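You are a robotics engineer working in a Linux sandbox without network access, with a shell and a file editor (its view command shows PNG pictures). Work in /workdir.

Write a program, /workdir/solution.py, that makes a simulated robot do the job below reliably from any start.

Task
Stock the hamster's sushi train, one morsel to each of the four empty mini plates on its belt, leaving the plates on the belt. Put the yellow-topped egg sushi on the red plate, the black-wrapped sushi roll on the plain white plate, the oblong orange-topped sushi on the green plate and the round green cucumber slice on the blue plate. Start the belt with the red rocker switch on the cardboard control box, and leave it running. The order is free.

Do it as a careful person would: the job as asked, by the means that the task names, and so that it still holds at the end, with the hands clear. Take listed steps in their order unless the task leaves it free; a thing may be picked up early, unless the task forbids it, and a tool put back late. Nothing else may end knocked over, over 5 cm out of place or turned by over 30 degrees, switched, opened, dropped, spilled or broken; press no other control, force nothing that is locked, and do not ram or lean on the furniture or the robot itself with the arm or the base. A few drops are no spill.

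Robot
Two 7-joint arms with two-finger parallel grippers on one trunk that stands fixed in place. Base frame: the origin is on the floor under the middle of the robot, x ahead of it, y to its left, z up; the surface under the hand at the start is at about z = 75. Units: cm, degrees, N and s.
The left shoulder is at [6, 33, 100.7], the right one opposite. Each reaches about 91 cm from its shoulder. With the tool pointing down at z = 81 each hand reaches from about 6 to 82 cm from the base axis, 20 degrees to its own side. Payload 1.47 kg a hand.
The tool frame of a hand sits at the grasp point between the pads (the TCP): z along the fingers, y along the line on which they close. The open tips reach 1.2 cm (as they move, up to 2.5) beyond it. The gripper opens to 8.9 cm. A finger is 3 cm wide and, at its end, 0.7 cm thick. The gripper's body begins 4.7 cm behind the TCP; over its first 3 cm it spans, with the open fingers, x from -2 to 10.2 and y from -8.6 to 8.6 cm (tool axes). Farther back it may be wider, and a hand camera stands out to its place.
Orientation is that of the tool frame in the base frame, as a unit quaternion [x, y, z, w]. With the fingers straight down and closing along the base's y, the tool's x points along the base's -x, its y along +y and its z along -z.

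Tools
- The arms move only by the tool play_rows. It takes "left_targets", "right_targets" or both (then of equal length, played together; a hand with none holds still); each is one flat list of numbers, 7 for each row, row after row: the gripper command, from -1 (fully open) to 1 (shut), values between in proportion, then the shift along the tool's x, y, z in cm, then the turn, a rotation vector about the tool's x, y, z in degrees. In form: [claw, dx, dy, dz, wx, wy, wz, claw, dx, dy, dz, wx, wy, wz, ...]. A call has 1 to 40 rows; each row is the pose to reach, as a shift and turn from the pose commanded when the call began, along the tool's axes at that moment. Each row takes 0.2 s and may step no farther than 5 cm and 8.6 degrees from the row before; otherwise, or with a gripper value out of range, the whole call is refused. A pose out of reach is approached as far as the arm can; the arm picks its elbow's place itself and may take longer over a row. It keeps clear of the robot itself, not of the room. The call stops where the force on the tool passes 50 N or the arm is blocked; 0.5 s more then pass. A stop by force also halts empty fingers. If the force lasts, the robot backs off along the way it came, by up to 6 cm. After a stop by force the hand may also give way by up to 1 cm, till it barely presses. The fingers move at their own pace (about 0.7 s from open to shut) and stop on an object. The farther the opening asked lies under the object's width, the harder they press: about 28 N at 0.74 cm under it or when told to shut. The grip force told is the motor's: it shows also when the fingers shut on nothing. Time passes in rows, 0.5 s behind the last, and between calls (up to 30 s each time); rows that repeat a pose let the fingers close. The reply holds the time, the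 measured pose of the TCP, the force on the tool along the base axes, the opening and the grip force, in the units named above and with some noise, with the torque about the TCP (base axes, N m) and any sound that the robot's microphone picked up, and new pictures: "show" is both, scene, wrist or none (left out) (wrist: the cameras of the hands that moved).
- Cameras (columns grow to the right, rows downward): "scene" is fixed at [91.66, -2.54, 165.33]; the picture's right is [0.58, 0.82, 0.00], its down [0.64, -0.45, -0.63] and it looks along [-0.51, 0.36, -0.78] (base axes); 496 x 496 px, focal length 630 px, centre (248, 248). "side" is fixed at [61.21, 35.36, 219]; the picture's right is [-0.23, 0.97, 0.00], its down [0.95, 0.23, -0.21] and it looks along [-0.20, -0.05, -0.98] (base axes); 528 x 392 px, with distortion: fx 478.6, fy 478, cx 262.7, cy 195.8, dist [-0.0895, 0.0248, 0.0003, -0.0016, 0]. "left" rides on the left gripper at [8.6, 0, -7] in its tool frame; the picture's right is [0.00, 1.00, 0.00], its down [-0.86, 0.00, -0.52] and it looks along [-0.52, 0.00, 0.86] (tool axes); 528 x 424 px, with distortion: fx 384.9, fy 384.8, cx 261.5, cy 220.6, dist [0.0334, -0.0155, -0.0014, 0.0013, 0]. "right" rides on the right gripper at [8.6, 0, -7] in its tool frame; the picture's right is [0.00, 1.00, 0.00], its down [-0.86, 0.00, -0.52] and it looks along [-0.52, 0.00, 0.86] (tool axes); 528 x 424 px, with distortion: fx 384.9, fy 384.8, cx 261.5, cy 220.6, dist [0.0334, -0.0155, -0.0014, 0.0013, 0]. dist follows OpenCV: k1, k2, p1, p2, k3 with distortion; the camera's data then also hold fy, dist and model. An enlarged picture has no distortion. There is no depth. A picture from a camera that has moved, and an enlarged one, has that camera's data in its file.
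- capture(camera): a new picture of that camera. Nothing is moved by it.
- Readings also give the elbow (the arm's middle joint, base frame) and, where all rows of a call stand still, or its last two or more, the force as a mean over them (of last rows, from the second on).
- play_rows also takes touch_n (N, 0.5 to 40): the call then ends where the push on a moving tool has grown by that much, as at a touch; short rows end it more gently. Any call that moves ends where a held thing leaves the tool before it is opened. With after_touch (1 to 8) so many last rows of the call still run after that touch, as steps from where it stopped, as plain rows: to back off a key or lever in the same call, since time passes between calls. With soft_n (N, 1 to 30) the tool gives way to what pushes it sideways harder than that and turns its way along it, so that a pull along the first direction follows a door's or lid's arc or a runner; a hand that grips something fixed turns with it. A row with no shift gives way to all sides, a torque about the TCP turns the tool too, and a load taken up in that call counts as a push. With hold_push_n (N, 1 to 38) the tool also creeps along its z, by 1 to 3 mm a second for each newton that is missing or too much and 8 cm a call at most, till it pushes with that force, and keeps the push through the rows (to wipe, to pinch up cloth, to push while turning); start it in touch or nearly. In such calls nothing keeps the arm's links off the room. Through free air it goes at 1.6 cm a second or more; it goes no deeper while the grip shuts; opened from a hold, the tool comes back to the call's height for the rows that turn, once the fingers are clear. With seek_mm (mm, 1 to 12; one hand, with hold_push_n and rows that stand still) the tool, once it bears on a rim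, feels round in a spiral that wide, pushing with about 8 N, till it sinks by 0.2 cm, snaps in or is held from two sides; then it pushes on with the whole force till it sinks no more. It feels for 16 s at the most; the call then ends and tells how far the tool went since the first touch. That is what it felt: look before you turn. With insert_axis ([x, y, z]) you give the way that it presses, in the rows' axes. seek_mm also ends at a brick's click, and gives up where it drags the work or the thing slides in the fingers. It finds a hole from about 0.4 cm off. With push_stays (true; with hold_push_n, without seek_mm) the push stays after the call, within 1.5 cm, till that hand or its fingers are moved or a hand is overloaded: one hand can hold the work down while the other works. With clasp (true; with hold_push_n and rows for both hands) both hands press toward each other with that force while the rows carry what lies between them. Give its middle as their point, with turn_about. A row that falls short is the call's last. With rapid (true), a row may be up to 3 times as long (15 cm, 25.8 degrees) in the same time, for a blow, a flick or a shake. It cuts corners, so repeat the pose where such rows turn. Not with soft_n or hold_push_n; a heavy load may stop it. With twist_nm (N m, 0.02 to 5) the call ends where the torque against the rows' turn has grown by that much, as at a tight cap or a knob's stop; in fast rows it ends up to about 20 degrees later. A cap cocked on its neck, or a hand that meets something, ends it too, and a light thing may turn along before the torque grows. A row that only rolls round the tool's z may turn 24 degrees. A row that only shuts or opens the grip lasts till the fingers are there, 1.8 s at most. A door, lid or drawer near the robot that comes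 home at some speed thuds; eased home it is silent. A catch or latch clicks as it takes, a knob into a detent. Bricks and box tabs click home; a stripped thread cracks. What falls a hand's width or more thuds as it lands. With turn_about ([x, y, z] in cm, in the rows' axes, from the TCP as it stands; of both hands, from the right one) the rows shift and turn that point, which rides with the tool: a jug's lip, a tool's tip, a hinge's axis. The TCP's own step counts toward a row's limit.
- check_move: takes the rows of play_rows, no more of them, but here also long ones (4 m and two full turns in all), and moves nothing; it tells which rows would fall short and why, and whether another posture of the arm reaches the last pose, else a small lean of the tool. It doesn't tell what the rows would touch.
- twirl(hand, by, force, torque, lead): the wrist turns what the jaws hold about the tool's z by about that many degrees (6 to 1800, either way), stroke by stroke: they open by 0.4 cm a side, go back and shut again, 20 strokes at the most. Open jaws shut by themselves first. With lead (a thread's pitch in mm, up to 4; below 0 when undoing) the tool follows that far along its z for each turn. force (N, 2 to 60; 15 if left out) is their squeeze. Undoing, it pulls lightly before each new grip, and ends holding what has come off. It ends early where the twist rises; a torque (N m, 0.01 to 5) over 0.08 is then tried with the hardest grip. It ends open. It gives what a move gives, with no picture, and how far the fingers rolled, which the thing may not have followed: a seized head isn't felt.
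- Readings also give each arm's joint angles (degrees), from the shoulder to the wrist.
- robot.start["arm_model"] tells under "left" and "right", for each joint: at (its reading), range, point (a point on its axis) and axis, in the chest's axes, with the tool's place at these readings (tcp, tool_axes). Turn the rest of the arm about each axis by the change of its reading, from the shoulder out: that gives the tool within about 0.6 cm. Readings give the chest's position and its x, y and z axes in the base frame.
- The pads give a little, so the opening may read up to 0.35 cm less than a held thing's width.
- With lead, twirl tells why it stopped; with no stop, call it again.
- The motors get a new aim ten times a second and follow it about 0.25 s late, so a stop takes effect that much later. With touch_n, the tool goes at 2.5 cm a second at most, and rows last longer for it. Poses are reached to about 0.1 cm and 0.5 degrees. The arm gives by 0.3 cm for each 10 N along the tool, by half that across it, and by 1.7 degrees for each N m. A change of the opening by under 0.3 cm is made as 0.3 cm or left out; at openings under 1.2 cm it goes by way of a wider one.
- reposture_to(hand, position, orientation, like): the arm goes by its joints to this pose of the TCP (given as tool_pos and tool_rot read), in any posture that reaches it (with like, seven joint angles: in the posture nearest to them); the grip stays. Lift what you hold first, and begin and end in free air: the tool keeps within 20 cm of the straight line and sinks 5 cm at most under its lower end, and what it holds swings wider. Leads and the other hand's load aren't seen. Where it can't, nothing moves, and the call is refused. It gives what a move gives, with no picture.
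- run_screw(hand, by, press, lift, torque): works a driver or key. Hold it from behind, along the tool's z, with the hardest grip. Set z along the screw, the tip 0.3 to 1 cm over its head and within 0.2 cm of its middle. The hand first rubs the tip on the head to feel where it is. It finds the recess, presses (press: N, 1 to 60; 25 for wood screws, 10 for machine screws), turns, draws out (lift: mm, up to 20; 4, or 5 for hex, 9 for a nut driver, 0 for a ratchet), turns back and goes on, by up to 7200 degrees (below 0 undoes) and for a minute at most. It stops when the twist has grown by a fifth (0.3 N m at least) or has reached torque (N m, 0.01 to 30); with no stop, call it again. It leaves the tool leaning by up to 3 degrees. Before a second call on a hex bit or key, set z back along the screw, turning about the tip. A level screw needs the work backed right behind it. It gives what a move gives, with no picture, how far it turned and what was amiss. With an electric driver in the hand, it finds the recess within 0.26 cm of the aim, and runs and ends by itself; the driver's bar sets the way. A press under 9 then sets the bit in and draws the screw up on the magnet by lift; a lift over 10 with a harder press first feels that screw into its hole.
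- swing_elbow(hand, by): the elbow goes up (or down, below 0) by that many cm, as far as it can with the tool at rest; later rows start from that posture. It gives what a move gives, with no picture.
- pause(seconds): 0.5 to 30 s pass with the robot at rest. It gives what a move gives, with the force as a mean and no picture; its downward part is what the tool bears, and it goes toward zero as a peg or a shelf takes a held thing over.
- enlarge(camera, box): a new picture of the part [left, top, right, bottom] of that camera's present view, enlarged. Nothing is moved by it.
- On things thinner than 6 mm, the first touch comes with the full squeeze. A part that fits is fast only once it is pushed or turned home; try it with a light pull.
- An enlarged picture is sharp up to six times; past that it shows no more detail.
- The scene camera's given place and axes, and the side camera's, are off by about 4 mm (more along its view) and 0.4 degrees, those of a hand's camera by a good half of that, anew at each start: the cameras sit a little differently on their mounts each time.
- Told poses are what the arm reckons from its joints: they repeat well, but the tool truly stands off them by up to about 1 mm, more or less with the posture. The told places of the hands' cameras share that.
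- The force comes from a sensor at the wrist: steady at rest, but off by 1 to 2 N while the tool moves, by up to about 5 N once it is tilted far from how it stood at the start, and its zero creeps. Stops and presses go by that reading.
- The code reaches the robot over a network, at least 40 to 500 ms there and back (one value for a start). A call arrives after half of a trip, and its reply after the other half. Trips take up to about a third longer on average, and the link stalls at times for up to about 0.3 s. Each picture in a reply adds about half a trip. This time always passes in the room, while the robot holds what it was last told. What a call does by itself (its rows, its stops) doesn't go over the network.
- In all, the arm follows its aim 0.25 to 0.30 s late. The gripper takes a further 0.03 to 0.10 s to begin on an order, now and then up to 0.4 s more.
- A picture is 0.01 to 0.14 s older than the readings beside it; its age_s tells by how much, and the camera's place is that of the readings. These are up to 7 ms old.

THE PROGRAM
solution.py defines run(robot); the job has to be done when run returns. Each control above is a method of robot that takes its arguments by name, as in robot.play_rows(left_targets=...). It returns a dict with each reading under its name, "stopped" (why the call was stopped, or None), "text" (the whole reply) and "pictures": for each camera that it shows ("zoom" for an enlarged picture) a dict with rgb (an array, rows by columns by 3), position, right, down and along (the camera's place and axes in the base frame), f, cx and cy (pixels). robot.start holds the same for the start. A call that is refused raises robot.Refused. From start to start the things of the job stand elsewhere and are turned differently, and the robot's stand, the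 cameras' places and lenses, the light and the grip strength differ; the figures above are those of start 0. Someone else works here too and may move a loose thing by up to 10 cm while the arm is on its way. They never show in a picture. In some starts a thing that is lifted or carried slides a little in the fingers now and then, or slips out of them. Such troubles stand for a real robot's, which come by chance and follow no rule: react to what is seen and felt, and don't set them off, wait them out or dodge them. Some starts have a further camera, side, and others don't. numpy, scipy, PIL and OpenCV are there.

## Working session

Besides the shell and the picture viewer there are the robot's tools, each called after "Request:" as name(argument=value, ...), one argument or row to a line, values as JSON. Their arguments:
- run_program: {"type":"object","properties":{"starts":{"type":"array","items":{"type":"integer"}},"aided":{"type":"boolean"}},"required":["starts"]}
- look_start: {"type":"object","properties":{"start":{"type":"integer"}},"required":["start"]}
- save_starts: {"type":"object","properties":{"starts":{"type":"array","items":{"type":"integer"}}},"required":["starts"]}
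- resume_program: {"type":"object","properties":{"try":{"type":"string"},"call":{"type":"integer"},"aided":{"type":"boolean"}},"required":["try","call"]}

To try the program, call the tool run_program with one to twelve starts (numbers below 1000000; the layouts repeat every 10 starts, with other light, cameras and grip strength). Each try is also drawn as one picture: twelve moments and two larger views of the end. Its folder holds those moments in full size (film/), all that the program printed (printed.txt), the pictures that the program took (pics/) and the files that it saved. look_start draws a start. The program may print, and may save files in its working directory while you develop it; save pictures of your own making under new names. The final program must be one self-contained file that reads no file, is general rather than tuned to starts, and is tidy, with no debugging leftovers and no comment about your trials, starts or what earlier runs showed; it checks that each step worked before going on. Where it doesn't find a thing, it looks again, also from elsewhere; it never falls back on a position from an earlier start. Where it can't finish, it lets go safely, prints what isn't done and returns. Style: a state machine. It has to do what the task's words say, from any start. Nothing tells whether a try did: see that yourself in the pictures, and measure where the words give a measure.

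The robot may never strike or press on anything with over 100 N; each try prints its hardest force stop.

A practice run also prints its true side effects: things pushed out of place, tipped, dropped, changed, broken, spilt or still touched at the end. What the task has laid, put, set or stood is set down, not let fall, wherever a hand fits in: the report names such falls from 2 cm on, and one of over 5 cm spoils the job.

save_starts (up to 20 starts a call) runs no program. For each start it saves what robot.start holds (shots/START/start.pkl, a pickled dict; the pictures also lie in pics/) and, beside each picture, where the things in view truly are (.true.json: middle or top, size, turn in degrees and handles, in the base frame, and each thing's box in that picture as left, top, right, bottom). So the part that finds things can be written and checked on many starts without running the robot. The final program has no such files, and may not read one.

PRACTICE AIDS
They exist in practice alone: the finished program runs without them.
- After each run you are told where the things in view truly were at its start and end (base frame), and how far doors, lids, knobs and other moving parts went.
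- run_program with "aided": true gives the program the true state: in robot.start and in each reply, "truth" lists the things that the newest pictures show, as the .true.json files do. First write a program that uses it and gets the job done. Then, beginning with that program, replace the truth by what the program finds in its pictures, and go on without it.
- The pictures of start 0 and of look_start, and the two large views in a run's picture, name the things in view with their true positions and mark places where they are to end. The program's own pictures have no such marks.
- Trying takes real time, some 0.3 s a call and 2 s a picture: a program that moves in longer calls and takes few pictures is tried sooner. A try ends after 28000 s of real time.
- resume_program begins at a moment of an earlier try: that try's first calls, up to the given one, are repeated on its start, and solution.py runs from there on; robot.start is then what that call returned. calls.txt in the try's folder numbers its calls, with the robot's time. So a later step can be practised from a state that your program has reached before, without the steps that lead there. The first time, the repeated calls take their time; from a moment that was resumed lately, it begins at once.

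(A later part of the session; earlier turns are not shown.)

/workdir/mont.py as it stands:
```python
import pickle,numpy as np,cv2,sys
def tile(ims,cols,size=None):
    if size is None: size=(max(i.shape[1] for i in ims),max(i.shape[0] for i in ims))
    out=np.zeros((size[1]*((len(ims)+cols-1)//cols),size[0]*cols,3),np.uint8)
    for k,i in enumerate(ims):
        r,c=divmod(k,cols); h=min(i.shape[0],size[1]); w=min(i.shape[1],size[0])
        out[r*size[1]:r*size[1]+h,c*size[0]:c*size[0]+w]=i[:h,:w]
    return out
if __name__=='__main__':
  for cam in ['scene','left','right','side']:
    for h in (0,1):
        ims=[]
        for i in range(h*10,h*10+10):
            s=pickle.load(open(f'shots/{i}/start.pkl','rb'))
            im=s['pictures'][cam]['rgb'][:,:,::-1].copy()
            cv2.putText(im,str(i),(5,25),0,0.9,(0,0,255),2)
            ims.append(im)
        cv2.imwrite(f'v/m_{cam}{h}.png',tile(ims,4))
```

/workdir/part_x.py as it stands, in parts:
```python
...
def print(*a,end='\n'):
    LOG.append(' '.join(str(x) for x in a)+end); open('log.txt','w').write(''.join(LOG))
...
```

```bash
cd /workdir; ls; cat part_a.py
```

```text
devlib.py
geo.py
mont.py
part_a.py
part_m.py
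part_x.py
part_x0.py
pics
runs
shots
show.py
solution.py
start0
summ.py
t1.py
t2.py
t3.py
v
"""Stock the four mini plates of the hamster's sushi train, then start its belt.

Lengths are in cm, angles in degrees. A hand's pose is [x, y, z, facing, lean, side]:
the TCP, the bearing of the tool's x (the camera's side), the swing of the fingers
from straight down toward that bearing, and their swing across it.
"""
import itertools
import math
from dataclasses import dataclass, field

import cv2
import numpy as np
from scipy import ndimage, optimize
from scipy.spatial.transform import Rotation

# --------------------------------------------------------------------------- the robot

SHOULDERS = {"left": np.array([6.0, 33.0, 100.7]), "right": np.array([6.0, -33.0, 100.7])}
OUTWARD = {"left": 1, "right": -1}
UPPER_ARM, FOREARM, FOREARM_KINK = 29.77, 35.12, 12.7
WRIST_OFFSET, WRIST_TO_TCP = 7.6, 24.7
FULL_OPENING = 8.9
TIP = 2.5
FINGER_HALF_WIDTH = 1.5
CAMERA_IN_TOOL = np.array([8.6, 0.0, -7.0])
UP = np.array([0.0, 0.0, 1.0])


def wrap(angle, period=360.0):
    return (angle + period / 2) % period - period / 2


def unit(vectors):
    return vectors / np.maximum(np.linalg.norm(vectors, axis=-1, keepdims=True), 1e-9)


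def bearing(vector):
    return np.degrees(np.arctan2(vector[..., 1], vector[..., 0]))


def heading_vector(angle):
    return np.stack([np.cos(np.radians(angle)), np.sin(np.radians(angle))], axis=-1)


def tool_axes(angles):
    """Rotation matrices of the tool for [facing, lean, side]."""
    euler = np.asarray(angles, float) * [1, -1, 1] + [0, 0, 180]
    return Rotation.from_euler("ZYX", euler, degrees=True).as_matrix()


def poses_at(point, angles, in_tool):
    """The poses with these angles that bring a point of the tool to a point in the room."""
    angles = np.asarray(angles, float)
    offset = np.einsum("...ij,...j->...i", tool_axes(angles), np.asarray(in_tool, float))
    return np.concatenate([point - offset, angles], axis=-1)


def shifted(poses, shift):
    moved = np.array(poses, float)
    moved[..., :3] += shift
    return moved


def backed_off(poses, distance):
    return shifted(poses, -distance * tool_axes(poses[..., 3:])[..., 2])


def joint_room(hand, poses):
    """Per pose, with the elbow up: 1 well inside the arm's range, below 0 outside it."""
    poses = np.atleast_2d(poses)
    axes = tool_axes(poses[:, 3:])
    along = axes[..., 2]
    flange = poses[:, :3] - WRIST_TO_TCP * along - SHOULDERS[hand]
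    forearm = unit(flange * [1, 1, 0])
    for _ in range(6):
        across = unit(forearm - np.sum(forearm * along, 1, keepdims=True) * along)
        wrist = flange - WRIST_OFFSET * across
        span = np.linalg.norm(wrist, axis=1)
        at_wrist = (span ** 2 + FOREARM ** 2 - UPPER_ARM ** 2) / (2 * span * FOREARM)
        pitch = np.arcsin(wrist[:, 2] / span) - np.arccos(np.clip(at_wrist, -1, 1))
        pitch = pitch[:, None] - np.radians(FOREARM_KINK)
        forearm = unit(wrist * [1, 1, 0]) * np.cos(pitch) + UP * np.sin(pitch)
    bend = np.degrees(np.arccos(np.clip(np.sum(forearm * along, 1), -1, 1)))
    roll = np.degrees(np.arctan2(np.sum(np.cross(axes[..., 0], across) * along, 1),
                                 np.sum(axes[..., 0] * across, 1)))
    turned = poses[:, 3] - bearing(flange)
    roll = turned + wrap(roll - turned)
    rooms = [(UPPER_ARM + FOREARM - 0.5 - span) / 1.5, (span - 17) / 6,
             (np.linalg.norm(wrist[:, :2], axis=1) - 6) / 8,
             (bend - 12) / 20, (160 - bend) / 20, (162 - np.abs(roll)) / 30]
    return np.minimum(np.min(rooms, axis=0), 1)


def hand_spheres(opening):
    """The hand as balls [x, y, z, radius] in the tool frame."""
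    pad = opening / 2
    half = [(x, pad + 0.36, z, 0.4) for x in (-1.15, -0.4, 0.4, 1.15) for z in (2.1, 1.4)]
    half += [(x, pad + 0.9, z, 1.0) for x in (-0.7, 0.7) for z in (0.3, -1.0)]
    half += [(0, pad + 1.4, -2.5, 1.4), (0, pad + 3.0, -3.9, 1.4), (0, pad + 4.6, -4.9, 1.2),
             (0, pad + 3.8, -7.0, 1.4), (0, 1.0, -6.5, 2.5), (0, 3.0, -6.8, 2.5),
             (0, 2.4, -9.5, 3.3), (0, 1.0, -13.0, 4.0),
             (-4.5, 1.3, -8.8, 2.0), (-4.5, 1.3, -10.8, 2.0)]
    mirrored = [(x, -y, z, r) for x, y, z, r in half]
    middle = [(0, 0, -18, 4.4), (0, 0, -24, 6.0), (9.0, 0, -7.9, 2.3), (6.0, 0, -10.3, 1.2)]
    return np.array(half + mirrored + middle)


# ---------------------------------------------------------------- the cardboard restaurant
# Its frame: the origin is on the table under the middle of the belt, u points away from
# the open front, v along the belt to the left. Heights are above the table.

TABLE_Z = 75.0
TABLE_FRONT, FLOOR_FRONT, RIGHT_WALL, LEFT_WALL = -47.5, -19.5, -25.2, 40.0
FLOOR_HEIGHT, BELT_HEIGHT, PLATE_FLOOR, PLATE_RIM = 0.4, 5.6, 5.75, 6.0
BELT_RADIUS, BELT_HALF_STRAIGHT, BELT_HALF_WIDTH, COUNTER_RADIUS = 5.0, 8.2, 1.65, 8.0
SWITCH_AT, SWITCH_HEIGHT, SWITCH_SIZE = np.array([-13.8, -28.2]), 4.95, (3.2, 1.9)

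# Solid from the table up: [u from, u to, v from, v to, rounding, height].
FIXTURES = np.array([
    [-19.6, 38.0, -25.5, -24.9, 0.0, 17.4],     # right wall
    [-19.6, 38.0, 39.5, 40.5, 0.0, 17.4],       # left wall
    [22.0, 38.0, -25.0, 40.0, 0.0, 18.0],       # back of the shop
    [-18.0, -18.0, -22.9, -22.9, 1.5, 16.8],    # lanterns
    [-18.0, -18.0, 37.7, 37.7, 1.5, 16.8],
    [-19.5, 22.0, -25.0, 40.0, 0.0, FLOOR_HEIGHT],
    [0.0, 0.0, -8.2, 8.2, COUNTER_RADIUS, BELT_HEIGHT],
    [0.1, 0.3, -8.5, 8.5, 0.4, 14.2],           # sign
    [-0.6, 0.0, -6.0, 5.8, 1.3, 8.0],           # ornaments under it
    [5.7, 5.7, -14.1, -14.1, 1.3, 7.0],         # plant
    [-0.3, -0.3, -22.0, -17.0, 1.2, 3.6],       # motor
    [-11.4, -11.4, 5.4, 5.4, 2.2, 3.8],         # stools and crate
    [12.0, 12.0, -4.5, -4.5, 1.8, 3.8],
    [-9.6, -9.6, -2.0, -2.0, 1.8, 2.1],
    [-18.8, -8.8, 21.7, 36.7, 0.0, 2.2],        # tray
    [-20.1, -8.2, -45.2, -25.5, 0.0, 4.2],      # control box, its back and its other controls
    [-8.5, -8.0, -45.2, -25.5, 0.0, 8.1],
    [-13.8, -13.8, -33.7, -33.7, 1.2, 6.1],
    [-14.7, -13.8, -39.0, -39.0, 0.6, 7.3],
    [-15.4, -12.2, -44.0, -42.0, 0.0, 5.4],
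    [-20.2, -9.0, -68.0, -48.0, 0.0, 3.3],      # things beside the restaurant
    [-1.0, 36.0, -60.0, -29.0, 0.0, 16.0],
    [-6.0, 36.0, -90.0, -62.0, 0.0, 27.0],
    [-20.0, 30.0, 41.0, 65.0, 0.0, 4.0],
    [-20.0, 30.0, 65.0, 110.0, 0.0, 12.0],
])


@dataclass
class Shop:
    """Where the restaurant stands, and what keeps the hand away in and around it."""
    origin: np.ndarray
    heading: float
    table_z: float = TABLE_Z

    def turn(self):
        (cos, sin) = heading_vector(self.heading)
        return np.array([[cos, -sin, 0], [sin, cos, 0], [0, 0, 1]])

    def to_shop(self, points):
        return (np.asarray(points, float) - [*self.origin, self.table_z]) @ self.turn()

    def to_room(self, points):
        return np.asarray(points, float) @ self.turn().T + [*self.origin, self.table_z]

    def disc(self, top, radius):
        """An obstacle round a point in the room that reaches up to it."""
        u, v, height = self.to_shop(top)
        return [u, u, v, v, radius, height]

    def obstacles(self, loose=(), above=-1.0):
        columns = [self.disc(shoulder + 6 * UP, 8.0) for shoulder in SHOULDERS.values()]
        every = np.vstack([FIXTURES, *columns, *loose])
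        return every[every[:, 5] > above]

    def gaps(self, points, obstacles):
        """Level distance and height from each obstacle's top to each point."""
        local = self.to_shop(points)[..., None, :].astype(np.float32)
        boxes = obstacles.astype(np.float32)
        du = np.maximum(np.maximum(boxes[:, 0] - local[..., 0], local[..., 0] - boxes[:, 1]), 0)
        dv = np.maximum(np.maximum(boxes[:, 2] - local[..., 1], local[..., 1] - boxes[:, 3]), 0)
        return np.maximum(np.hypot(du, dv) - boxes[:, 4], 0), local[..., 2] - boxes[:, 5]

    def hand_gaps(self, poses, opening, obstacles):
        poses, balls = np.atleast_2d(poses), hand_spheres(opening)
        centres = poses[:, None, :3] + balls[:, :3] @ tool_axes(poses[:, 3:]).transpose(0, 2, 1)
        return *self.gaps(centres, obstacles), balls[:, 3, None]

    def clearance(self, poses, opening, obstacles):
        """Per pose, the hand's least distance from the obstacles."""
        level, height, radii = self.hand_gaps(poses, opening, obstacles)
        return (np.hypot(level, np.maximum(height, 0)) - radii).min(axis=(1, 2))

    def lift_needed(self, poses, opening, obstacles, margin):
        """Per pose, how far the hand must rise to pass the obstacles with this margin."""
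        level, height, radii = self.hand_gaps(poses, opening, obstacles)
        chord = (radii + margin) ** 2 - level ** 2
        return np.where(chord > 0, np.sqrt(np.abs(chord)) - height, -99).max(axis=(1, 2))

    def in_sight(self, eyes, target, radius, obstacles):
        """Per eye, whether a disc of this radius round the target is in plain view."""
        rim = target + radius * np.array([[1, 0, 0], [-1, 0, 0], [0, 1, 0], [0, -1, 0]])
        share = np.linspace(0.02, 1, 36)[:, None, None]
        lines = rim + share * (np.atleast_2d(eyes)[:, None, None] - rim)
        tall = obstacles[obstacles[:, 5] > target[2] - self.table_z + 0.5]
        level, height = self.gaps(lines, tall)
        return ~((level < 0.15) & (height < 0.15)).any(axis=(1, 2, 3))


def belt_offset(local):
    """Distance of points in the shop's frame from the line that the belt runs round."""
    return np.hypot(local[..., 0], np.maximum(np.abs(local[..., 1]) - BELT_HALF_STRAIGHT, 0))


BELT_LENGTH = 4 * BELT_HALF_STRAIGHT + 2 * math.pi * BELT_RADIUS


def belt_points(travel, offset=BELT_RADIUS):
    """[u, v] at these distances along the belt, from the right end of its front run."""
    half, along = np.divmod(np.asarray(travel, float) % BELT_LENGTH, BELT_LENGTH / 2)
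    straight = np.minimum(along, 2 * BELT_HALF_STRAIGHT)
    angle = (along - straight) / BELT_RADIUS
    points = np.stack([-offset * np.cos(angle),
                       straight - BELT_HALF_STRAIGHT + offset * np.sin(angle)], axis=-1)
    return points * (1 - 2 * half)[..., None]


def support_height(local):
    """Height of the surface at a point in the shop's frame."""
    if belt_offset(local) < COUNTER_RADIUS:
        return BELT_HEIGHT
    inside = local[0] > FLOOR_FRONT and RIGHT_WALL < local[1] < LEFT_WALL
    return FLOOR_HEIGHT if inside else 0.0


# ------------------------------------------------------------------------------ routes

def sample_line(waypoints, step, turn_step=7.0):
    """Poses through the waypoints, close enough together to be rows."""
    poses = [np.asarray(waypoints[0], float)]
    for start, end in zip(waypoints, waypoints[1:]):
        turn = abs(end[3] - start[3]) + np.linalg.norm(end[4:] - start[4:])
        count = max(np.linalg.norm(end[:3] - start[:3]) / step, turn / turn_step, 1e-3)
        poses += list(np.linspace(start, end, math.ceil(count) + 1)[1:])
    return np.array(poses)


def plan_route(shop, hand, start, goal, opening, obstacles, loaded):
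    """Waypoints over and round the obstacles, or None. A load is carried low."""
    margin = 1.3 if loaded else 2.2
    table = [[-200, 200, -200, 200, 0, 0.4]]
    obstacles = np.vstack([obstacles, table])

    def before_shop(pose):
        u, v, height = shop.to_shop(pose[:3])
        return shop.to_room([min(u, FLOOR_FRONT - 11), v, height])

    best, least = None, np.inf
    for vias in ([], [before_shop(goal)], [before_shop(start), before_shop(goal)]):
        corners = np.array([start[:3], *vias, goal[:3]])
        lengths = np.r_[0, np.cumsum(np.linalg.norm(np.diff(corners[:, :2], axis=0), axis=1) + 1e-3)]
        corners = [np.r_[corner[:2], (start + share * (goal - start))[2:]]
                   for corner, share in zip(corners, lengths / lengths[-1])]
        poses = sample_line(corners, 2.0, 6.0)
        travel = np.r_[0, np.cumsum(np.linalg.norm(np.diff(poses[:, :2], axis=0), axis=1))]
        if loaded:
            poses[1:-1, 2] = min(start[2], goal[2])
        heights = poses[:, 2] + np.maximum(shop.lift_needed(poses, opening, obstacles, margin), 0)
        heights = ndimage.maximum_filter1d(heights, 3)
        heights = (heights - 1.2 * np.abs(travel[:, None] - travel)).max(axis=1)
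        poses[:, 2] = np.minimum(np.maximum.accumulate(heights),
                                 np.maximum.accumulate(heights[::-1])[::-1])
        cost = np.sum(np.diff(travel) * (1 + 0.4 * loaded * (poses[1:, 2] - shop.table_z - TIP)))
        cost += 2 * poses[:, 2].max()
        room = joint_room(hand, np.vstack([start, goal, poses]))
        if room[2:].min() >= min(0, room[:2].min()) - 0.25 and cost < least:
            best, least = [start, poses[0], *poses, poses[-1], goal], cost
    return best
```

```bash
cd /workdir; cat part_m.py; cat part_x.py
```

```text
# ------------------------------------------------------------------------------ the arms

class Setback(Exception):
    """A step did not work out; the state machine decides how to go on."""


class Arms:
    """The robot's calls, in terms of poses and openings."""

    def __init__(self, robot):
        self.robot = robot
        self.reply = robot.start
        self.asked_opening = {hand: robot.start[f"{hand}_opening"] for hand in SHOULDERS}

    def reading(self, hand, name):
        return self.reply[f"{hand}_{name}"]

    def frame(self, hand):
        rotation = Rotation.from_quat(self.reading(hand, "tool_rot"))
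        return np.array(self.reading(hand, "tool_pos"), float), rotation

    def pose(self, hand):
        """The measured pose, its facing counted the way that the last joint is wound."""
        position, rotation = self.frame(hand)
        facing, pitch, roll = rotation.as_euler("ZYX", degrees=True)
        wound = bearing(position - SHOULDERS[hand]) + OUTWARD[hand] * self.reading(hand, "joint angles")[6]
        return np.array([*position, wound + wrap(facing - wound), -pitch, wrap(roll - 180)])

    def rows(self, hand, poses):
        position, rotation = self.frame(hand)
        poses = np.atleast_2d(poses)
        shifts = rotation.inv().apply(poses[:, :3] - position)
        turns = (rotation.inv() * Rotation.from_matrix(tool_axes(poses[:, 3:]))).as_rotvec(degrees=True)
        claw = np.clip(1 - 2 * self.asked_opening[hand] / FULL_OPENING, -1, 1)
        return np.column_stack([np.full(len(poses), claw), shifts, turns]).ravel().tolist()

    def play(self, hand, rows, **options):
        self.reply = self.robot.play_rows(**{f"{hand}_targets": rows}, **options)
        return self.reply["stopped"]

    def follow(self, hand, waypoints, step=3.0, **options):
        """Go through the waypoints; returns why the arm stopped early, or None."""
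        ahead = list(waypoints)
        while ahead:
            here = self.pose(hand)
            poses = sample_line([here, *ahead], step)[1:]
            near = np.abs(poses[:, 3:] - here[3:]).sum(axis=1) < 170
            count = min(40, len(poses) if near.all() else max(int(np.argmin(near)), 1))
            stopped = self.play(hand, self.rows(hand, poses[:count]), **options)
            if stopped:
                return stopped
            if self.off_by(hand, poses[count - 1]) > 1.5:
                return "the arm fell short"
            ahead = list(poses[count:])
        return None

    def off_by(self, hand, pose):
        """How far the fingertips are from where this pose has them, at the worst."""
        position, rotation = self.frame(hand)
        turn = (rotation.inv() * Rotation.from_matrix(tool_axes(pose[3:]))).magnitude()
        return np.linalg.norm(position - pose[:3]) + 2 * TIP * turn

    def can_follow(self, hand, waypoints):
        keep = np.unique(np.linspace(0, len(waypoints) - 1, 40).round().astype(int))
        try:
            verdict = self.robot.check_move(**{f"{hand}_targets": self.rows(hand, np.array(waypoints)[keep])})
        except self.robot.Refused:
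            return False
        return "fall short" not in verdict["text"]

    def set_opening(self, hand, opening):
        self.asked_opening[hand] = opening
        self.play(hand, self.rows(hand, self.pose(hand))[:1] + [0.0] * 6)

    def pause(self, seconds):
        self.reply = self.robot.pause(seconds=seconds)

import pickle
LOG=[]
def print(*a,end='\n'):
    LOG.append(' '.join(str(x) for x in a)+end); open('log.txt','w').write(''.join(LOG))
np.set_printoptions(suppress=True)
MORS={'egg':('egg mini sushi','red mini plate',1.10,1.1),'roll':('mini sushi roll','white mini plate',1.40,1.1),'carrot':('carrot mini sushi','green mini plate',1.10,1.1),'cucumber':('cucumber slice','blue mini plate',1.88,0.5)}
def grip_point(lean):
    lean=np.asarray(lean,float)
    corner=np.stack([-FINGER_HALF_WIDTH*np.sign(lean),0*lean,TIP+0*lean],-1)
    inward=np.stack([np.cos(np.radians(lean)),0*lean,np.sin(np.radians(lean))],-1)
    return corner+0.4*np.sign(lean)[...,None]*inward
def options(shop,hand,point,facings,lean,opening,obs,radius):
    az=bearing(point-SHOULDERS[hand]); f=az+wrap(np.array(facings,float)-az)
    ang=np.column_stack([f,0*f+lean,0*f]); P=poses_at(point,ang,grip_point(ang[:,1])); Q=backed_off(P,7)
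    room=np.minimum(joint_room(hand,P),joint_room(hand,Q))
    cl=np.minimum(shop.clearance(P,opening,obs),shop.clearance(Q,opening,obs))
    see=shop.in_sight(Q[:,:3]+tool_axes(ang)@CAMERA_IN_TOOL,point+0.3*UP,radius,obs)
    cost=3*(1-room)+4*np.maximum(1.5-cl,0)+3*~see+np.abs(f-az)/200
    cost[(room<0)|(cl<0.35)]=np.inf
    k=np.argmin(cost); return cost[k],P[k],cl[k],see[k]
def run(robot):
    A=Arms(robot); T={}; n=[0]
    def upd(r):
        for t in r.get('truth',[]): T[t['name']]=t
    upd(robot.start)
    def shot(cam,name,box=None):
        o=robot.capture(camera=cam) if box is None else robot.enlarge(camera=cam,box=box); upd(o)
        p=dict(o['pictures'][cam if box is None else 'zoom']); p['truth']=o.get('truth'); p['state']={k:v for k,v in A.reply.items() if k not in('pictures','text','arm_model','truth')}
        n[0]+=1; pickle.dump(p,open(f'{n[0]:02d}_{name}.pkl','wb'))
    def zoom(h,name,X,half):
        pos,rot=A.frame(h); c=rot.inv().apply(X-pos)-CAMERA_IN_TOOL; d=c@[-.519,0,.855]; u=261.5+385*c[1]/d; v=220.6+385*(c@[-.855,0,-.519])/d; r=385*half/d
        shot(h,name,[int(max(u-r*1.245,0)),int(max(v-r,0)),int(min(u+r*1.245,528)),int(min(v+r,424))])
    t=T['belt switch']; hd=bearing(np.array(t['axis']))-90; shop=Shop(np.zeros(2),hd); shop.origin=np.array(t['centre'][:2])-shop.to_room([*SWITCH_AT,0])[:2]
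    def park(h):
        az=OUTWARD[h]*75.; return np.array([*(SHOULDERS[h][:2]+40*heading_vector(az)),110,az,0,0])
    def go(h,goal,loaded=False,obs=None):
        r=plan_route(shop,h,A.pose(h),goal,A.asked_opening[h],shop.obstacles() if obs is None else obs,loaded)
        if r is None: print('NO ROUTE',A.pose(h).round(),goal.round()); r=[goal]
        ok=A.can_follow(h,r[1:] or r)
        s=A.follow(h,r[1:] or r,4.0)
        j=np.array(A.reading(h,'joint angles'))
        if s or not ok or A.reading(h,'elbow')[2]<118: print('  go',h,ok,s,'zmax %.1f'%max(p[2] for p in r),j.round(),A.reading(h,'elbow'),'' if ok else A.why)
        return s
    for h in SHOULDERS: go(h,park(h))
    shot('scene','scene')
    cur=None
    def use(h):
        nonlocal cur
        if cur and cur!=h: go(cur,park(cur))
        cur=h
    c=shop.to_room([0,0,BELT_HEIGHT]); h=min(SHOULDERS,key=lambda h:np.linalg.norm(c-SHOULDERS[h])); use(h)
    az=bearing(c-SHOULDERS[h]); e=shop.to_room([-3,0,36]); go(h,poses_at(e,[az,35,0],CAMERA_IN_TOOL)); shot(h,'belt')
    e=shop.to_room([-33,-5,36]); go(h,poses_at(e,[bearing(e-SHOULDERS[h]),10,0],CAMERA_IN_TOOL)); shot(h,'table')
    for m,(name,plate,w,ht) in MORS.items():
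      for attempt in range(4):
        t=T[name]; p=np.array([*t['centre'][:2],t['foot_top_z'][0]+0.1]); q=np.array([*T[plate]['centre'][:2],75+PLATE_RIM+0.1])
        if t['tilt']>20: print(m,'tilted',t); break
        loose=[shop.disc(np.array([*T[o[0]]['centre'][:2],T[o[0]]['foot_top_z'][1]]),1.0) for k,o in MORS.items() if k!=m and o[0] in T]
        fs=[t['yaw'],t['yaw']+180] if m in('egg','carrot') else np.arange(0,360,15)
        best=None
        for h in SHOULDERS:
            for lean in (0,10,15,20,25,30,35,40,-10,-15,-20,-25):
                a=options(shop,h,p,fs,lean,w+1.8,shop.obstacles(loose,p[2]-75),1); b=options(shop,h,q,np.arange(0,360,10),lean,w+0.6,shop.obstacles(loose,PLATE_RIM),1.6)
                cost=a[0]+b[0]+abs(lean)/15+(h!=cur)*0.5
                if best is None or cost<best[0]: best=(cost,h,a,b)
        cost,h,a,b=best; print(m,h,'cost %.1f'%cost,a[1][3:].round(),'cl %.1f'%a[2],b[1][3:].round(),'cl %.1f'%b[2],b[3])
        if cost==np.inf: break
        use(h); A.set_opening(h,w+1.8); P=a[1]; Q=b[1]
        go(h,backed_off(P,7)); zoom(h,m+'_look',p,4.5)
        A.follow(h,[backed_off(P,3.0)]); zoom(h,m+'_near',p,2.8)
        if np.linalg.norm(np.array(T[name]['centre'][:2])-p[:2])>0.3: print('moved'); A.follow(h,[backed_off(P,7)]); continue
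        A.follow(h,[shifted(P,0.3*UP)],1.0); s=A.follow(h,[shifted(P,-0.5*UP)],0.1,touch_n=2.5)
        print('  touch dz %.2f'%(A.pose(h)[2]-P[2]+0.1),bool(s),A.reading(h,'wrist_force'),end=' ')
        A.follow(h,[shifted(A.pose(h),(0.08 if m=='cucumber' else 0.15)*UP)])
        for under in (0.05,0.06,0.07,0.08,0.1):
            A.set_opening(h,w+0.4); A.set_opening(h,w-under); f=[A.reading(h,'grasp_force')]; A.pause(0.5); f.append(A.reading(h,'grasp_force')); print('grip',A.reading(h,'opening'),f,end=' ')
            if np.mean(f)>=0.5: break
        s=A.follow(h,[shifted(A.pose(h),2*UP)],1.0); print('lift',s,A.reading(h,'opening'),A.reading(h,'grasp_force'))
        shot(h,m+'_lift',[182,190,342,350])
        if not s:
            s=go(h,backed_off(Q,7),True,shop.obstacles(loose)); zoom(h,m+'_plate',q,5); print('  carried',A.reading(h,'opening'),A.reading(h,'grasp_force'),T[name]['centre'],T[name]['tilt'],'expect',(A.pose(h)[:3]+tool_axes(A.pose(h)[3:])@grip_point(Q[4])+(ht/2-0.1)*UP).round(1))
        if s or T[name]['centre'][2]<q[2]+2:
            A.pause(1); shot('scene',m+'_lost'); print('  LOST at',A.pose(h).round(1),T[name]['centre'],T[name]['tilt']); A.set_opening(h,4); A.follow(h,[backed_off(A.pose(h),7)]);shot(h,m+'_lost'); continue
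        s=A.follow(h,[shifted(Q,1.2*UP)],1.5); s=s or A.follow(h,[Q],0.2,touch_n=2); 
        A.set_opening(h,w+0.6); A.follow(h,[shifted(Q,1.5*UP),backed_off(Q,7)],1.5); zoom(h,m+'_placed',q,3.5)
        print('  placed',s,(np.array(T[name]['centre'])-T[plate]['centre']).round(1),T[name]['tilt'],'plate',(T[plate]['centre'][:2]-q[:2]).round(1))
        break
    sw=shop.to_room([*(SWITCH_AT+[1.0,0]),SWITCH_HEIGHT]); best=None
    ang=np.array(list(itertools.product(np.arange(-60,61,15)+shop.heading,range(20,45,5),range(-40,41,10))),float)
    corners=np.array([[x,y,TIP] for x in(-1.5,1.5) for y in(-.7,.7)])
    low=corners[np.argmin((tool_axes(ang)@corners.T)[:,2],axis=1)]
    P=poses_at(sw,ang,low); cl=shop.clearance(P,0,shop.obstacles(above=5))
    for h in SHOULDERS:
        room=np.minimum(joint_room(h,P),joint_room(h,shifted(P,4*UP))); cost=3*(1-room)-np.minimum(cl,1.5)*4+np.abs(ang[:,2])/30+ang[:,1]/40; cost[room<0]=np.inf; k=np.argmin(cost)
        if best is None or cost[k]<best[0]: best=(cost[k],h,P[k],cl[k])
    _,h,P,c=best; print('switch',h,P.round(),c); use(h); A.set_opening(h,0); go(h,backed_off(P,8)); shot(h,'switch')
    A.follow(h,[shifted(P,0.8*UP)]); s=A.follow(h,[shifted(P,-0.5*UP)],0.15,touch_n=2)
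    for k in range(0):
        print('  dz %.2f'%(A.pose(h)[2]-P[2]),A.reading(h,'wrist_force'),[l for l in A.reply['text'].split('\n') if 'sound' in l or 'hear' in l],end=';')
        if A.reading(h,'wrist_force')[2]>22: break
        A.play(h,[1.0,*A.frame(h)[1].inv().apply(-0.12*UP).tolist(),0,0,0])
    s=A.follow(h,[shifted(P,-1.6*UP)],0.2,touch_n=25); print('press',s and s[:60],(A.pose(h)-P)[:3].round(2),A.reading(h,'wrist_force'),[k for k in A.reply if k not in robot.start],[l for l in A.reply['text'].split('\n') if 'click' in l])
    A.follow(h,[shifted(P,1.5*UP),backed_off(P,8)]); shot(h,'switched'); print('\nnow',T['belt switch']['now'])
    go(h,park(h))
    for k in range(2):
        shot('scene','end'); print(A.reply['clock'],shop.to_shop(T['blue mini plate']['centre']).round(1)); A.pause(2)
```

```bash
cd /workdir; cat geo.py; cat show.py; cat t3.py; cat devlib.py; nproc; free -g
```

```text
import numpy as np,pickle,cv2
def ray(p,uv):
    K=np.array([[p['f'],0,p['cx']],[0,p.get('fy',p['f']),p['cy']],[0,0,1.]])
    uv=np.array(uv,float).reshape(-1,1,2)
    n=cv2.undistortPoints(uv,K,np.array(p.get('dist',np.zeros(5)),float)).reshape(-1,2)
    d=n[:,:1]*p['right']+n[:,1:]*p['down']+p['along']
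    return d/np.linalg.norm(d,axis=1,keepdims=True)
def onz(p,uv,z):
    d=ray(p,uv); return p['position']+d*((z-p['position'][2])/d[:,2:])
def tri(obs):
    A=np.zeros((3,3));b=np.zeros(3)
    for p,uv in obs:
        d=ray(p,uv)[0];M=np.eye(3)-np.outer(d,d);A+=M;b+=M@p['position']
    x=np.linalg.solve(A,b)
    return x.round(2),[round(float(np.linalg.norm(np.cross(x-p['position'],ray(p,uv)[0]))),2) for p,uv in obs]
def proj(p,X):
    X=np.array(X,float).reshape(-1,3)-p['position']
    c=np.stack([X@p['right'],X@p['down'],X@p['along']],1)
    K=np.array([[p['f'],0,p['cx']],[0,p.get('fy',p['f']),p['cy']],[0,0,1.]])
    return cv2.projectPoints(c,np.zeros(3),np.zeros(3),K,np.array(p.get('dist',np.zeros(5)),float))[0].reshape(-1,2)
def L(f): return pickle.load(open(f,'rb'))
import sys,pickle,cv2,numpy as np
from mont import tile
# show.py out cols scale files...
out,cols,sc=sys.argv[1],int(sys.argv[2]),float(sys.argv[3])
ims=[]
for f in sys.argv[4:]:
    im=pickle.load(open(f,'rb'))['rgb'][:,:,::-1].copy() if f.endswith('pkl') else cv2.imread(f)
    if sc!=1: im=cv2.resize(im,None,fx=sc,fy=sc,interpolation=cv2.INTER_CUBIC if sc>1 else cv2.INTER_AREA)
    cv2.putText(im,f.split('/')[-1][:-4],(5,15),0,0.5,(255,0,255),1)
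    ims.append(im)
cv2.imwrite(out,tile(ims,cols))
from geo import *
np.set_printoptions(suppress=True,precision=1,linewidth=200)
# top-down mosaics of fixed cameras in the station frame
import json
def station(i):
    for t in json.load(open(f'shots/{i}/pics/000_scene.true.json'))['things']:
        if t['name']=='belt switch':
            a=np.arctan2(t['axis'][1],t['axis'][0])-np.pi/2; R=np.array([[np.cos(a),-np.sin(a)],[np.sin(a),np.cos(a)]])
            return np.array(t['centre'][:2])-R@[-13.8,-28.2],R
if __name__=='__main__':
    ims=[]
    for i,c in ((0,'side'),(9,'side')):
        o,R=station(i); p=L(f'shots/{i}/start.pkl')['pictures'][c]
        v,u=np.meshgrid(np.arange(90,-110,-0.125),np.arange(40,-60,-0.125))
        X=np.concatenate([np.stack([u,v],-1)@R.T+o,np.full(u.shape+(1,),75.)],-1)
        m=proj(p,X).reshape(u.shape+(2,)).astype('f4')
        im=cv2.remap(p['rgb'][:,:,::-1].copy(),m[...,0],m[...,1],cv2.INTER_CUBIC)
        for vv in range(-100,90,10): cv2.line(im,((90-vv)*8,0),((90-vv)*8,800),(255,0,0),1); cv2.putText(im,str(vv),((90-vv)*8+2,12),0,0.45,(255,0,255),1)
        for uu in range(-50,40,10): cv2.line(im,(0,(40-uu)*8),(1600,(40-uu)*8),(255,0,0),1); cv2.putText(im,str(uu),(2,(40-uu)*8-2),0,0.45,(255,0,255),1)
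        ims.append(im)
    cv2.imwrite('v/a.png',cv2.resize(np.vstack(ims),None,fx=.75,fy=.75,interpolation=cv2.INTER_AREA))
    for i in range(10):
        o,R=station(i); T={t['name']:t for t in json.load(open(f'shots/{i}/pics/000_scene.true.json'))['things']}
        print(i,o,'robot',-o@R,*[(np.array(T[n]['centre'][:2])-o)@R for n in ('egg mini sushi','mini sushi roll','carrot mini sushi','cucumber slice','red mini plate','blue mini plate')])
import numpy as np, cv2, pickle, math
from scipy.spatial.transform import Rotation as Rot

def tool_rot(heading, tilt=0.0):
    """heading: azimuth of the tool's -x; tilt: fingers lean toward the heading"""
    R0=np.array([[-1,0,0],[0,1,0],[0,0,-1.]])
    return Rot.from_euler('z',heading,degrees=True).as_matrix()@Rot.from_euler('y',-tilt,degrees=True).as_matrix()@R0
def claw(w): return float(np.clip(1-2*w/8.9,-1,1))
class Dev:
    def __init__(s,robot):
        s.r=robot; s.last=robot.start; s.cl={h:claw(robot.start[h+'_opening']) for h in('left','right')}; s.n=0
    def pose(s,h):
        return np.array(s.last[h+'_tool_pos']),Rot.from_quat(s.last[h+'_tool_rot']).as_matrix()
    def rows(s,h,p,R,step=4.0,turn=7.0,cl=None):
        p0,R0=s.pose(h)
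        if R is None: R=R0
        d=R0.T@(np.array(p,float)-p0); w=Rot.from_matrix(R0.T@R).as_rotvec(degrees=True)
        n=int(max(1,math.ceil(np.linalg.norm(d)/step),math.ceil(np.linalg.norm(w)/turn)))
        if cl is None: cl=s.cl[h]
        return [[cl,*(d*k/n),*(w*k/n)] for k in range(1,n+1)]
    def play(s,h,rows,**kw):
        s.cl[h]=rows[-1][0]
        s.last=s.r.play_rows(**{h+'_targets':[float(x) for r in rows for x in r]},**kw)
        if s.last['stopped']: print('STOP',s.last['stopped'])
        return s.last
    def go(s,h,p,R=None,step=4.0,cl=None,**kw):
        while True:
            rows=s.rows(h,p,R,step,cl=cl)
            if len(rows)<=40: return s.play(h,rows,**kw)
            o=s.play(h,rows[:40],**kw)
            if o['stopped']: return o
    def grip(s,h,w,**kw):
        return s.play(h,[[claw(w),0,0,0,0,0,0]]*2,**kw)
    def shot(s,cam,name,box=None):
        o=s.r.capture(camera=cam) if box is None else s.r.enlarge(camera=cam,box=box)
        p=o['pictures'][cam if box is None else 'zoom']
        p=dict(p); p['state']={k:v for k,v in s.last.items() if k not in('pictures','text','arm_model')}
        pickle.dump(p,open(name+'.pkl','wb'))
        return p
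2
               total        used        free      shared  buff/cache   available
Mem:               3           0           3           0           0           3
Swap:              0           0           0
```

```bash
cd /workdir; ls runs runs/007_start11 shots/0 shots/0/pics; python3 show.py v/a.png 4 0.8 shots/{0,1,2,3,4,5,6,7}/pics/000_scene.png; python3 - <<'E'
import pickle
for i in range(20):
    s=pickle.load(open(f'shots/{i}/start.pkl','rb'))
    print(i,list(s['pictures']),s['left_tool_pos'],s['right_tool_pos'],s['left_joint angles'],s['right_joint angles'])
print([k for k in s]); print({k:(v if k!='rgb' else v.shape) for k,v in s['pictures']['left'].items()})
E
```

```text
runs:
002_start0
003_start0
004_start4
004_start5
005_start5
006_start2
006_start3
006_start6
006_start9
007_start11
007_start13
007_start14
007_start15
007_start17
007_start18

runs/007_start11:
01_scene.pkl
02_belt.pkl
03_table.pkl
04_egg_look.pkl
05_egg_near.pkl
06_egg_lift.pkl
07_egg_plate.pkl
08_egg_placed.pkl
09_roll_look.pkl
10_roll_near.pkl
11_roll_lift.pkl
12_roll_plate.pkl
13_roll_placed.pkl
14_carrot_look.pkl
15_carrot_near.pkl
16_carrot_lift.pkl
17_carrot_plate.pkl
18_carrot_placed.pkl
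19_cucumber_look.pkl
20_cucumber_near.pkl
21_cucumber_lift.pkl
22_cucumber_plate.pkl
23_cucumber_placed.pkl
24_switch.pkl
25_switched.pkl
26_end.pkl
27_end.pkl
calls.txt
film
film.png
log.txt
pics
printed.txt
solution.py

shots/0:
pics
start.pkl

shots/0/pics:
000_left.json
000_left.png
000_left.true.json
000_right.json
000_right.png
000_right.true.json
000_scene.json
000_scene.png
000_scene.true.json
000_side.json
000_side.png
000_side.true.json
0 ['scene', 'right', 'left', 'side'] [36.43, 52.75, 108.48] [46.13, 3.33, 103.79] [-37.0, -22.4, 3.1, 119.6, 1.2, 82.7, 145.8] [36.1, 12.4, 6.9, 90.0, -1.5, 77.6, -136.9]
1 ['scene', 'right', 'left', 'side'] [39.32, 50.64, 109.48] [46.07, 4.2, 100.87] [-47.7, -20.4, 16.0, 115.4, 5.4, 84.2, 146.9] [36.9, 13.8, 6.9, 92.9, -1.7, 73.4, -136.0]
2 ['scene', 'right', 'left', 'side'] [42.79, 42.69, 101.83] [46.29, -0.6, 107.18] [-62.8, -25.9, 40.5, 126.9, 17.1, 74.0, 149.9] [28.2, 7.7, 11.6, 90.6, -1.6, 81.8, -140.0]
3 ['scene', 'right', 'left', 'side'] [51.2, 22.39, 100.16] [42.48, -18.38, 107.06] [13.2, -2.2, 0.0, 113.7, 0.0, 68.5, -166.8] [65.5, -21.6, -35.9, 116.8, -12.6, 81.1, -146.5]
4 ['scene', 'right', 'left', 'side'] [6.89, 73.09, 102.39] [45.91, 6.01, 99.75] [-86.1, -15.0, -2.4, 123.2, -0.5, 71.6, 91.6] [40.5, 16.3, 4.5, 91.3, -1.3, 72.5, -134.7]
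5 ['scene', 'right', 'left', 'side'] [37.63, 50.15, 107.54] [46.26, 1.88, 105.56] [-38.1, -23.4, 7.6, 121.8, 3.1, 81.4, 148.5] [30.5, 10.9, 11.8, 89.2, -2.3, 80.1, -137.5]
6 ['scene', 'right', 'left', 'side'] [45.24, 9.59, 101.18] [45.11, -29.27, 103.75] [27.5, -3.9, 3.1, 113.8, 0.3, 70.1, -149.4] [65.2, -27.9, -48.8, 121.6, -21.0, 78.3, -155.6]
7 ['scene', 'right', 'left', 'side'] [42.07, 41.38, 105.7] [53.55, -3.04, 99.36] [-31.5, -22.0, 15.2, 123.0, 5.8, 78.4, 161.5] [10.0, 18.8, 26.5, 90.5, -8.6, 72.8, -142.1]
8 ['scene', 'right', 'left', 'side'] [35.12, 53.61, 109.62] [46.18, 2.91, 103.44] [-59.0, -24.8, 18.3, 118.4, 7.6, 85.4, 137.1] [33.7, 12.0, 9.2, 91.1, -1.9, 77.1, -136.9]
9 ['scene', 'right', 'left', 'side'] [34.94, 47.51, 104.91] [50.31, -1.13, 101.93] [-42.6, -31.3, 12.3, 131.5, 6.5, 79.3, 146.7] [15.7, 14.5, 23.2, 91.5, -5.8, 75.3, -140.3]
10 ['scene', 'right', 'left', 'side'] [39.81, 50.2, 106.62] [38.75, 5.72, 108.8] [-70.8, -24.8, 35.2, 119.7, 14.2, 81.2, 139.7] [45.7, 6.0, 4.4, 90.0, -0.5, 84.1, -129.9]
11 ['scene', 'right', 'left', 'side'] [37.82, 51.74, 109.6] [45.74, 6.59, 100.3] [-62.2, -23.5, 24.9, 116.3, 9.7, 85.3, 140.0] [41.2, 16.8, 4.4, 89.7, -1.3, 73.6, -134.3]
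12 ['scene', 'right', 'left', 'side'] [48.18, 43.27, 108.58] [46.17, 3.26, 100.35] [-80.0, -17.7, 56.7, 106.3, 14.7, 83.9, 153.7] [34.9, 12.7, 8.1, 95.3, -1.9, 72.1, -136.6]
13 ['scene', 'right', 'left', 'side'] [43.46, 15.81, 102.26] [53.66, -21.66, 98.58] [50.0, -13.9, -22.9, 121.1, -5.6, 71.8, -150.5] [118.3, -42.5, -83.8, 107.2, -42.8, 81.5, -135.4]
14 ['scene', 'right', 'left', 'side'] [6.78, 73.03, 109.6] [38.47, 7.25, 106.2] [-81.9, -15.0, -6.0, 111.2, -1.5, 83.8, 92.6] [46.5, 7.6, 5.1, 92.2, -0.7, 80.2, -128.4]
15 ['scene', 'right', 'left', 'side'] [37.23, 52.21, 109.57] [46.23, 2.2, 102.32] [-62.3, -24.0, 24.0, 116.9, 9.5, 85.2, 139.3] [32.9, 11.2, 9.3, 94.1, -1.9, 74.9, -137.5]
16 ['scene', 'right', 'left', 'side'] [44.66, 12.15, 102.93] [36.99, -27.78, 108.0] [40.9, -7.8, -11.8, 114.9, -1.7, 72.7, -150.3] [71.9, -47.5, -39.4, 125.6, -28.0, 93.9, -139.3]
17 ['scene', 'right', 'left', 'side'] [40.71, 49.45, 103.54] [46.17, -2.68, 104.43] [-77.6, -26.6, 42.9, 123.6, 18.2, 77.3, 138.0] [24.6, 4.8, 13.1, 98.7, -1.1, 76.7, -142.1]
18 ['scene', 'right', 'left', 'side'] [44.41, 46.18, 100.85] [38.97, 3.95, 108.46] [-32.0, -13.9, 11.8, 124.3, 3.1, 69.3, 158.5] [44.6, 3.4, 3.8, 93.7, -0.2, 83.0, -131.6]
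19 ['scene', 'right', 'left', 'side'] [32.26, 42.46, 100.6] [46.3, 1.03, 100.54] [-50.6, -44.1, 23.3, 144.1, 16.3, 78.1, 143.0] [29.6, 10.1, 11.6, 98.5, -2.1, 71.6, -138.4]
['stopped', 'text', 'clock', 'left_tool_pos', 'left_tool_rot', 'left_wrist_force', 'left_wrist_torque', 'left_opening', 'left_grasp_force', 'left_joint angles', 'left_elbow', 'right_tool_pos', 'right_tool_rot', 'right_wrist_force', 'right_wrist_torque', 'right_opening', 'right_grasp_force', 'right_joint angles', 'right_elbow', 'chest position', 'chest axes', 'pictures', 'arm_model']
{'position': array([ 23.63,  42.51, 107.48]), 'right': array([-6.e-04,  1.e+00, -2.e-04]), 'down': array([8.569e-01, 6.000e-04, 5.156e-01]), 'along': array([ 5.156e-01,  2.000e-04, -8.569e-01]), 'f': 384.9, 'cx': 261.5, 'cy': 220.6, 'fy': 384.8, 'dist': array([ 0.0334, -0.0155, -0.0014,  0.0013,  0.    ]), 'model': 'radial', 'age_s': 0.046, 'rgb': (424, 528, 3)}
```

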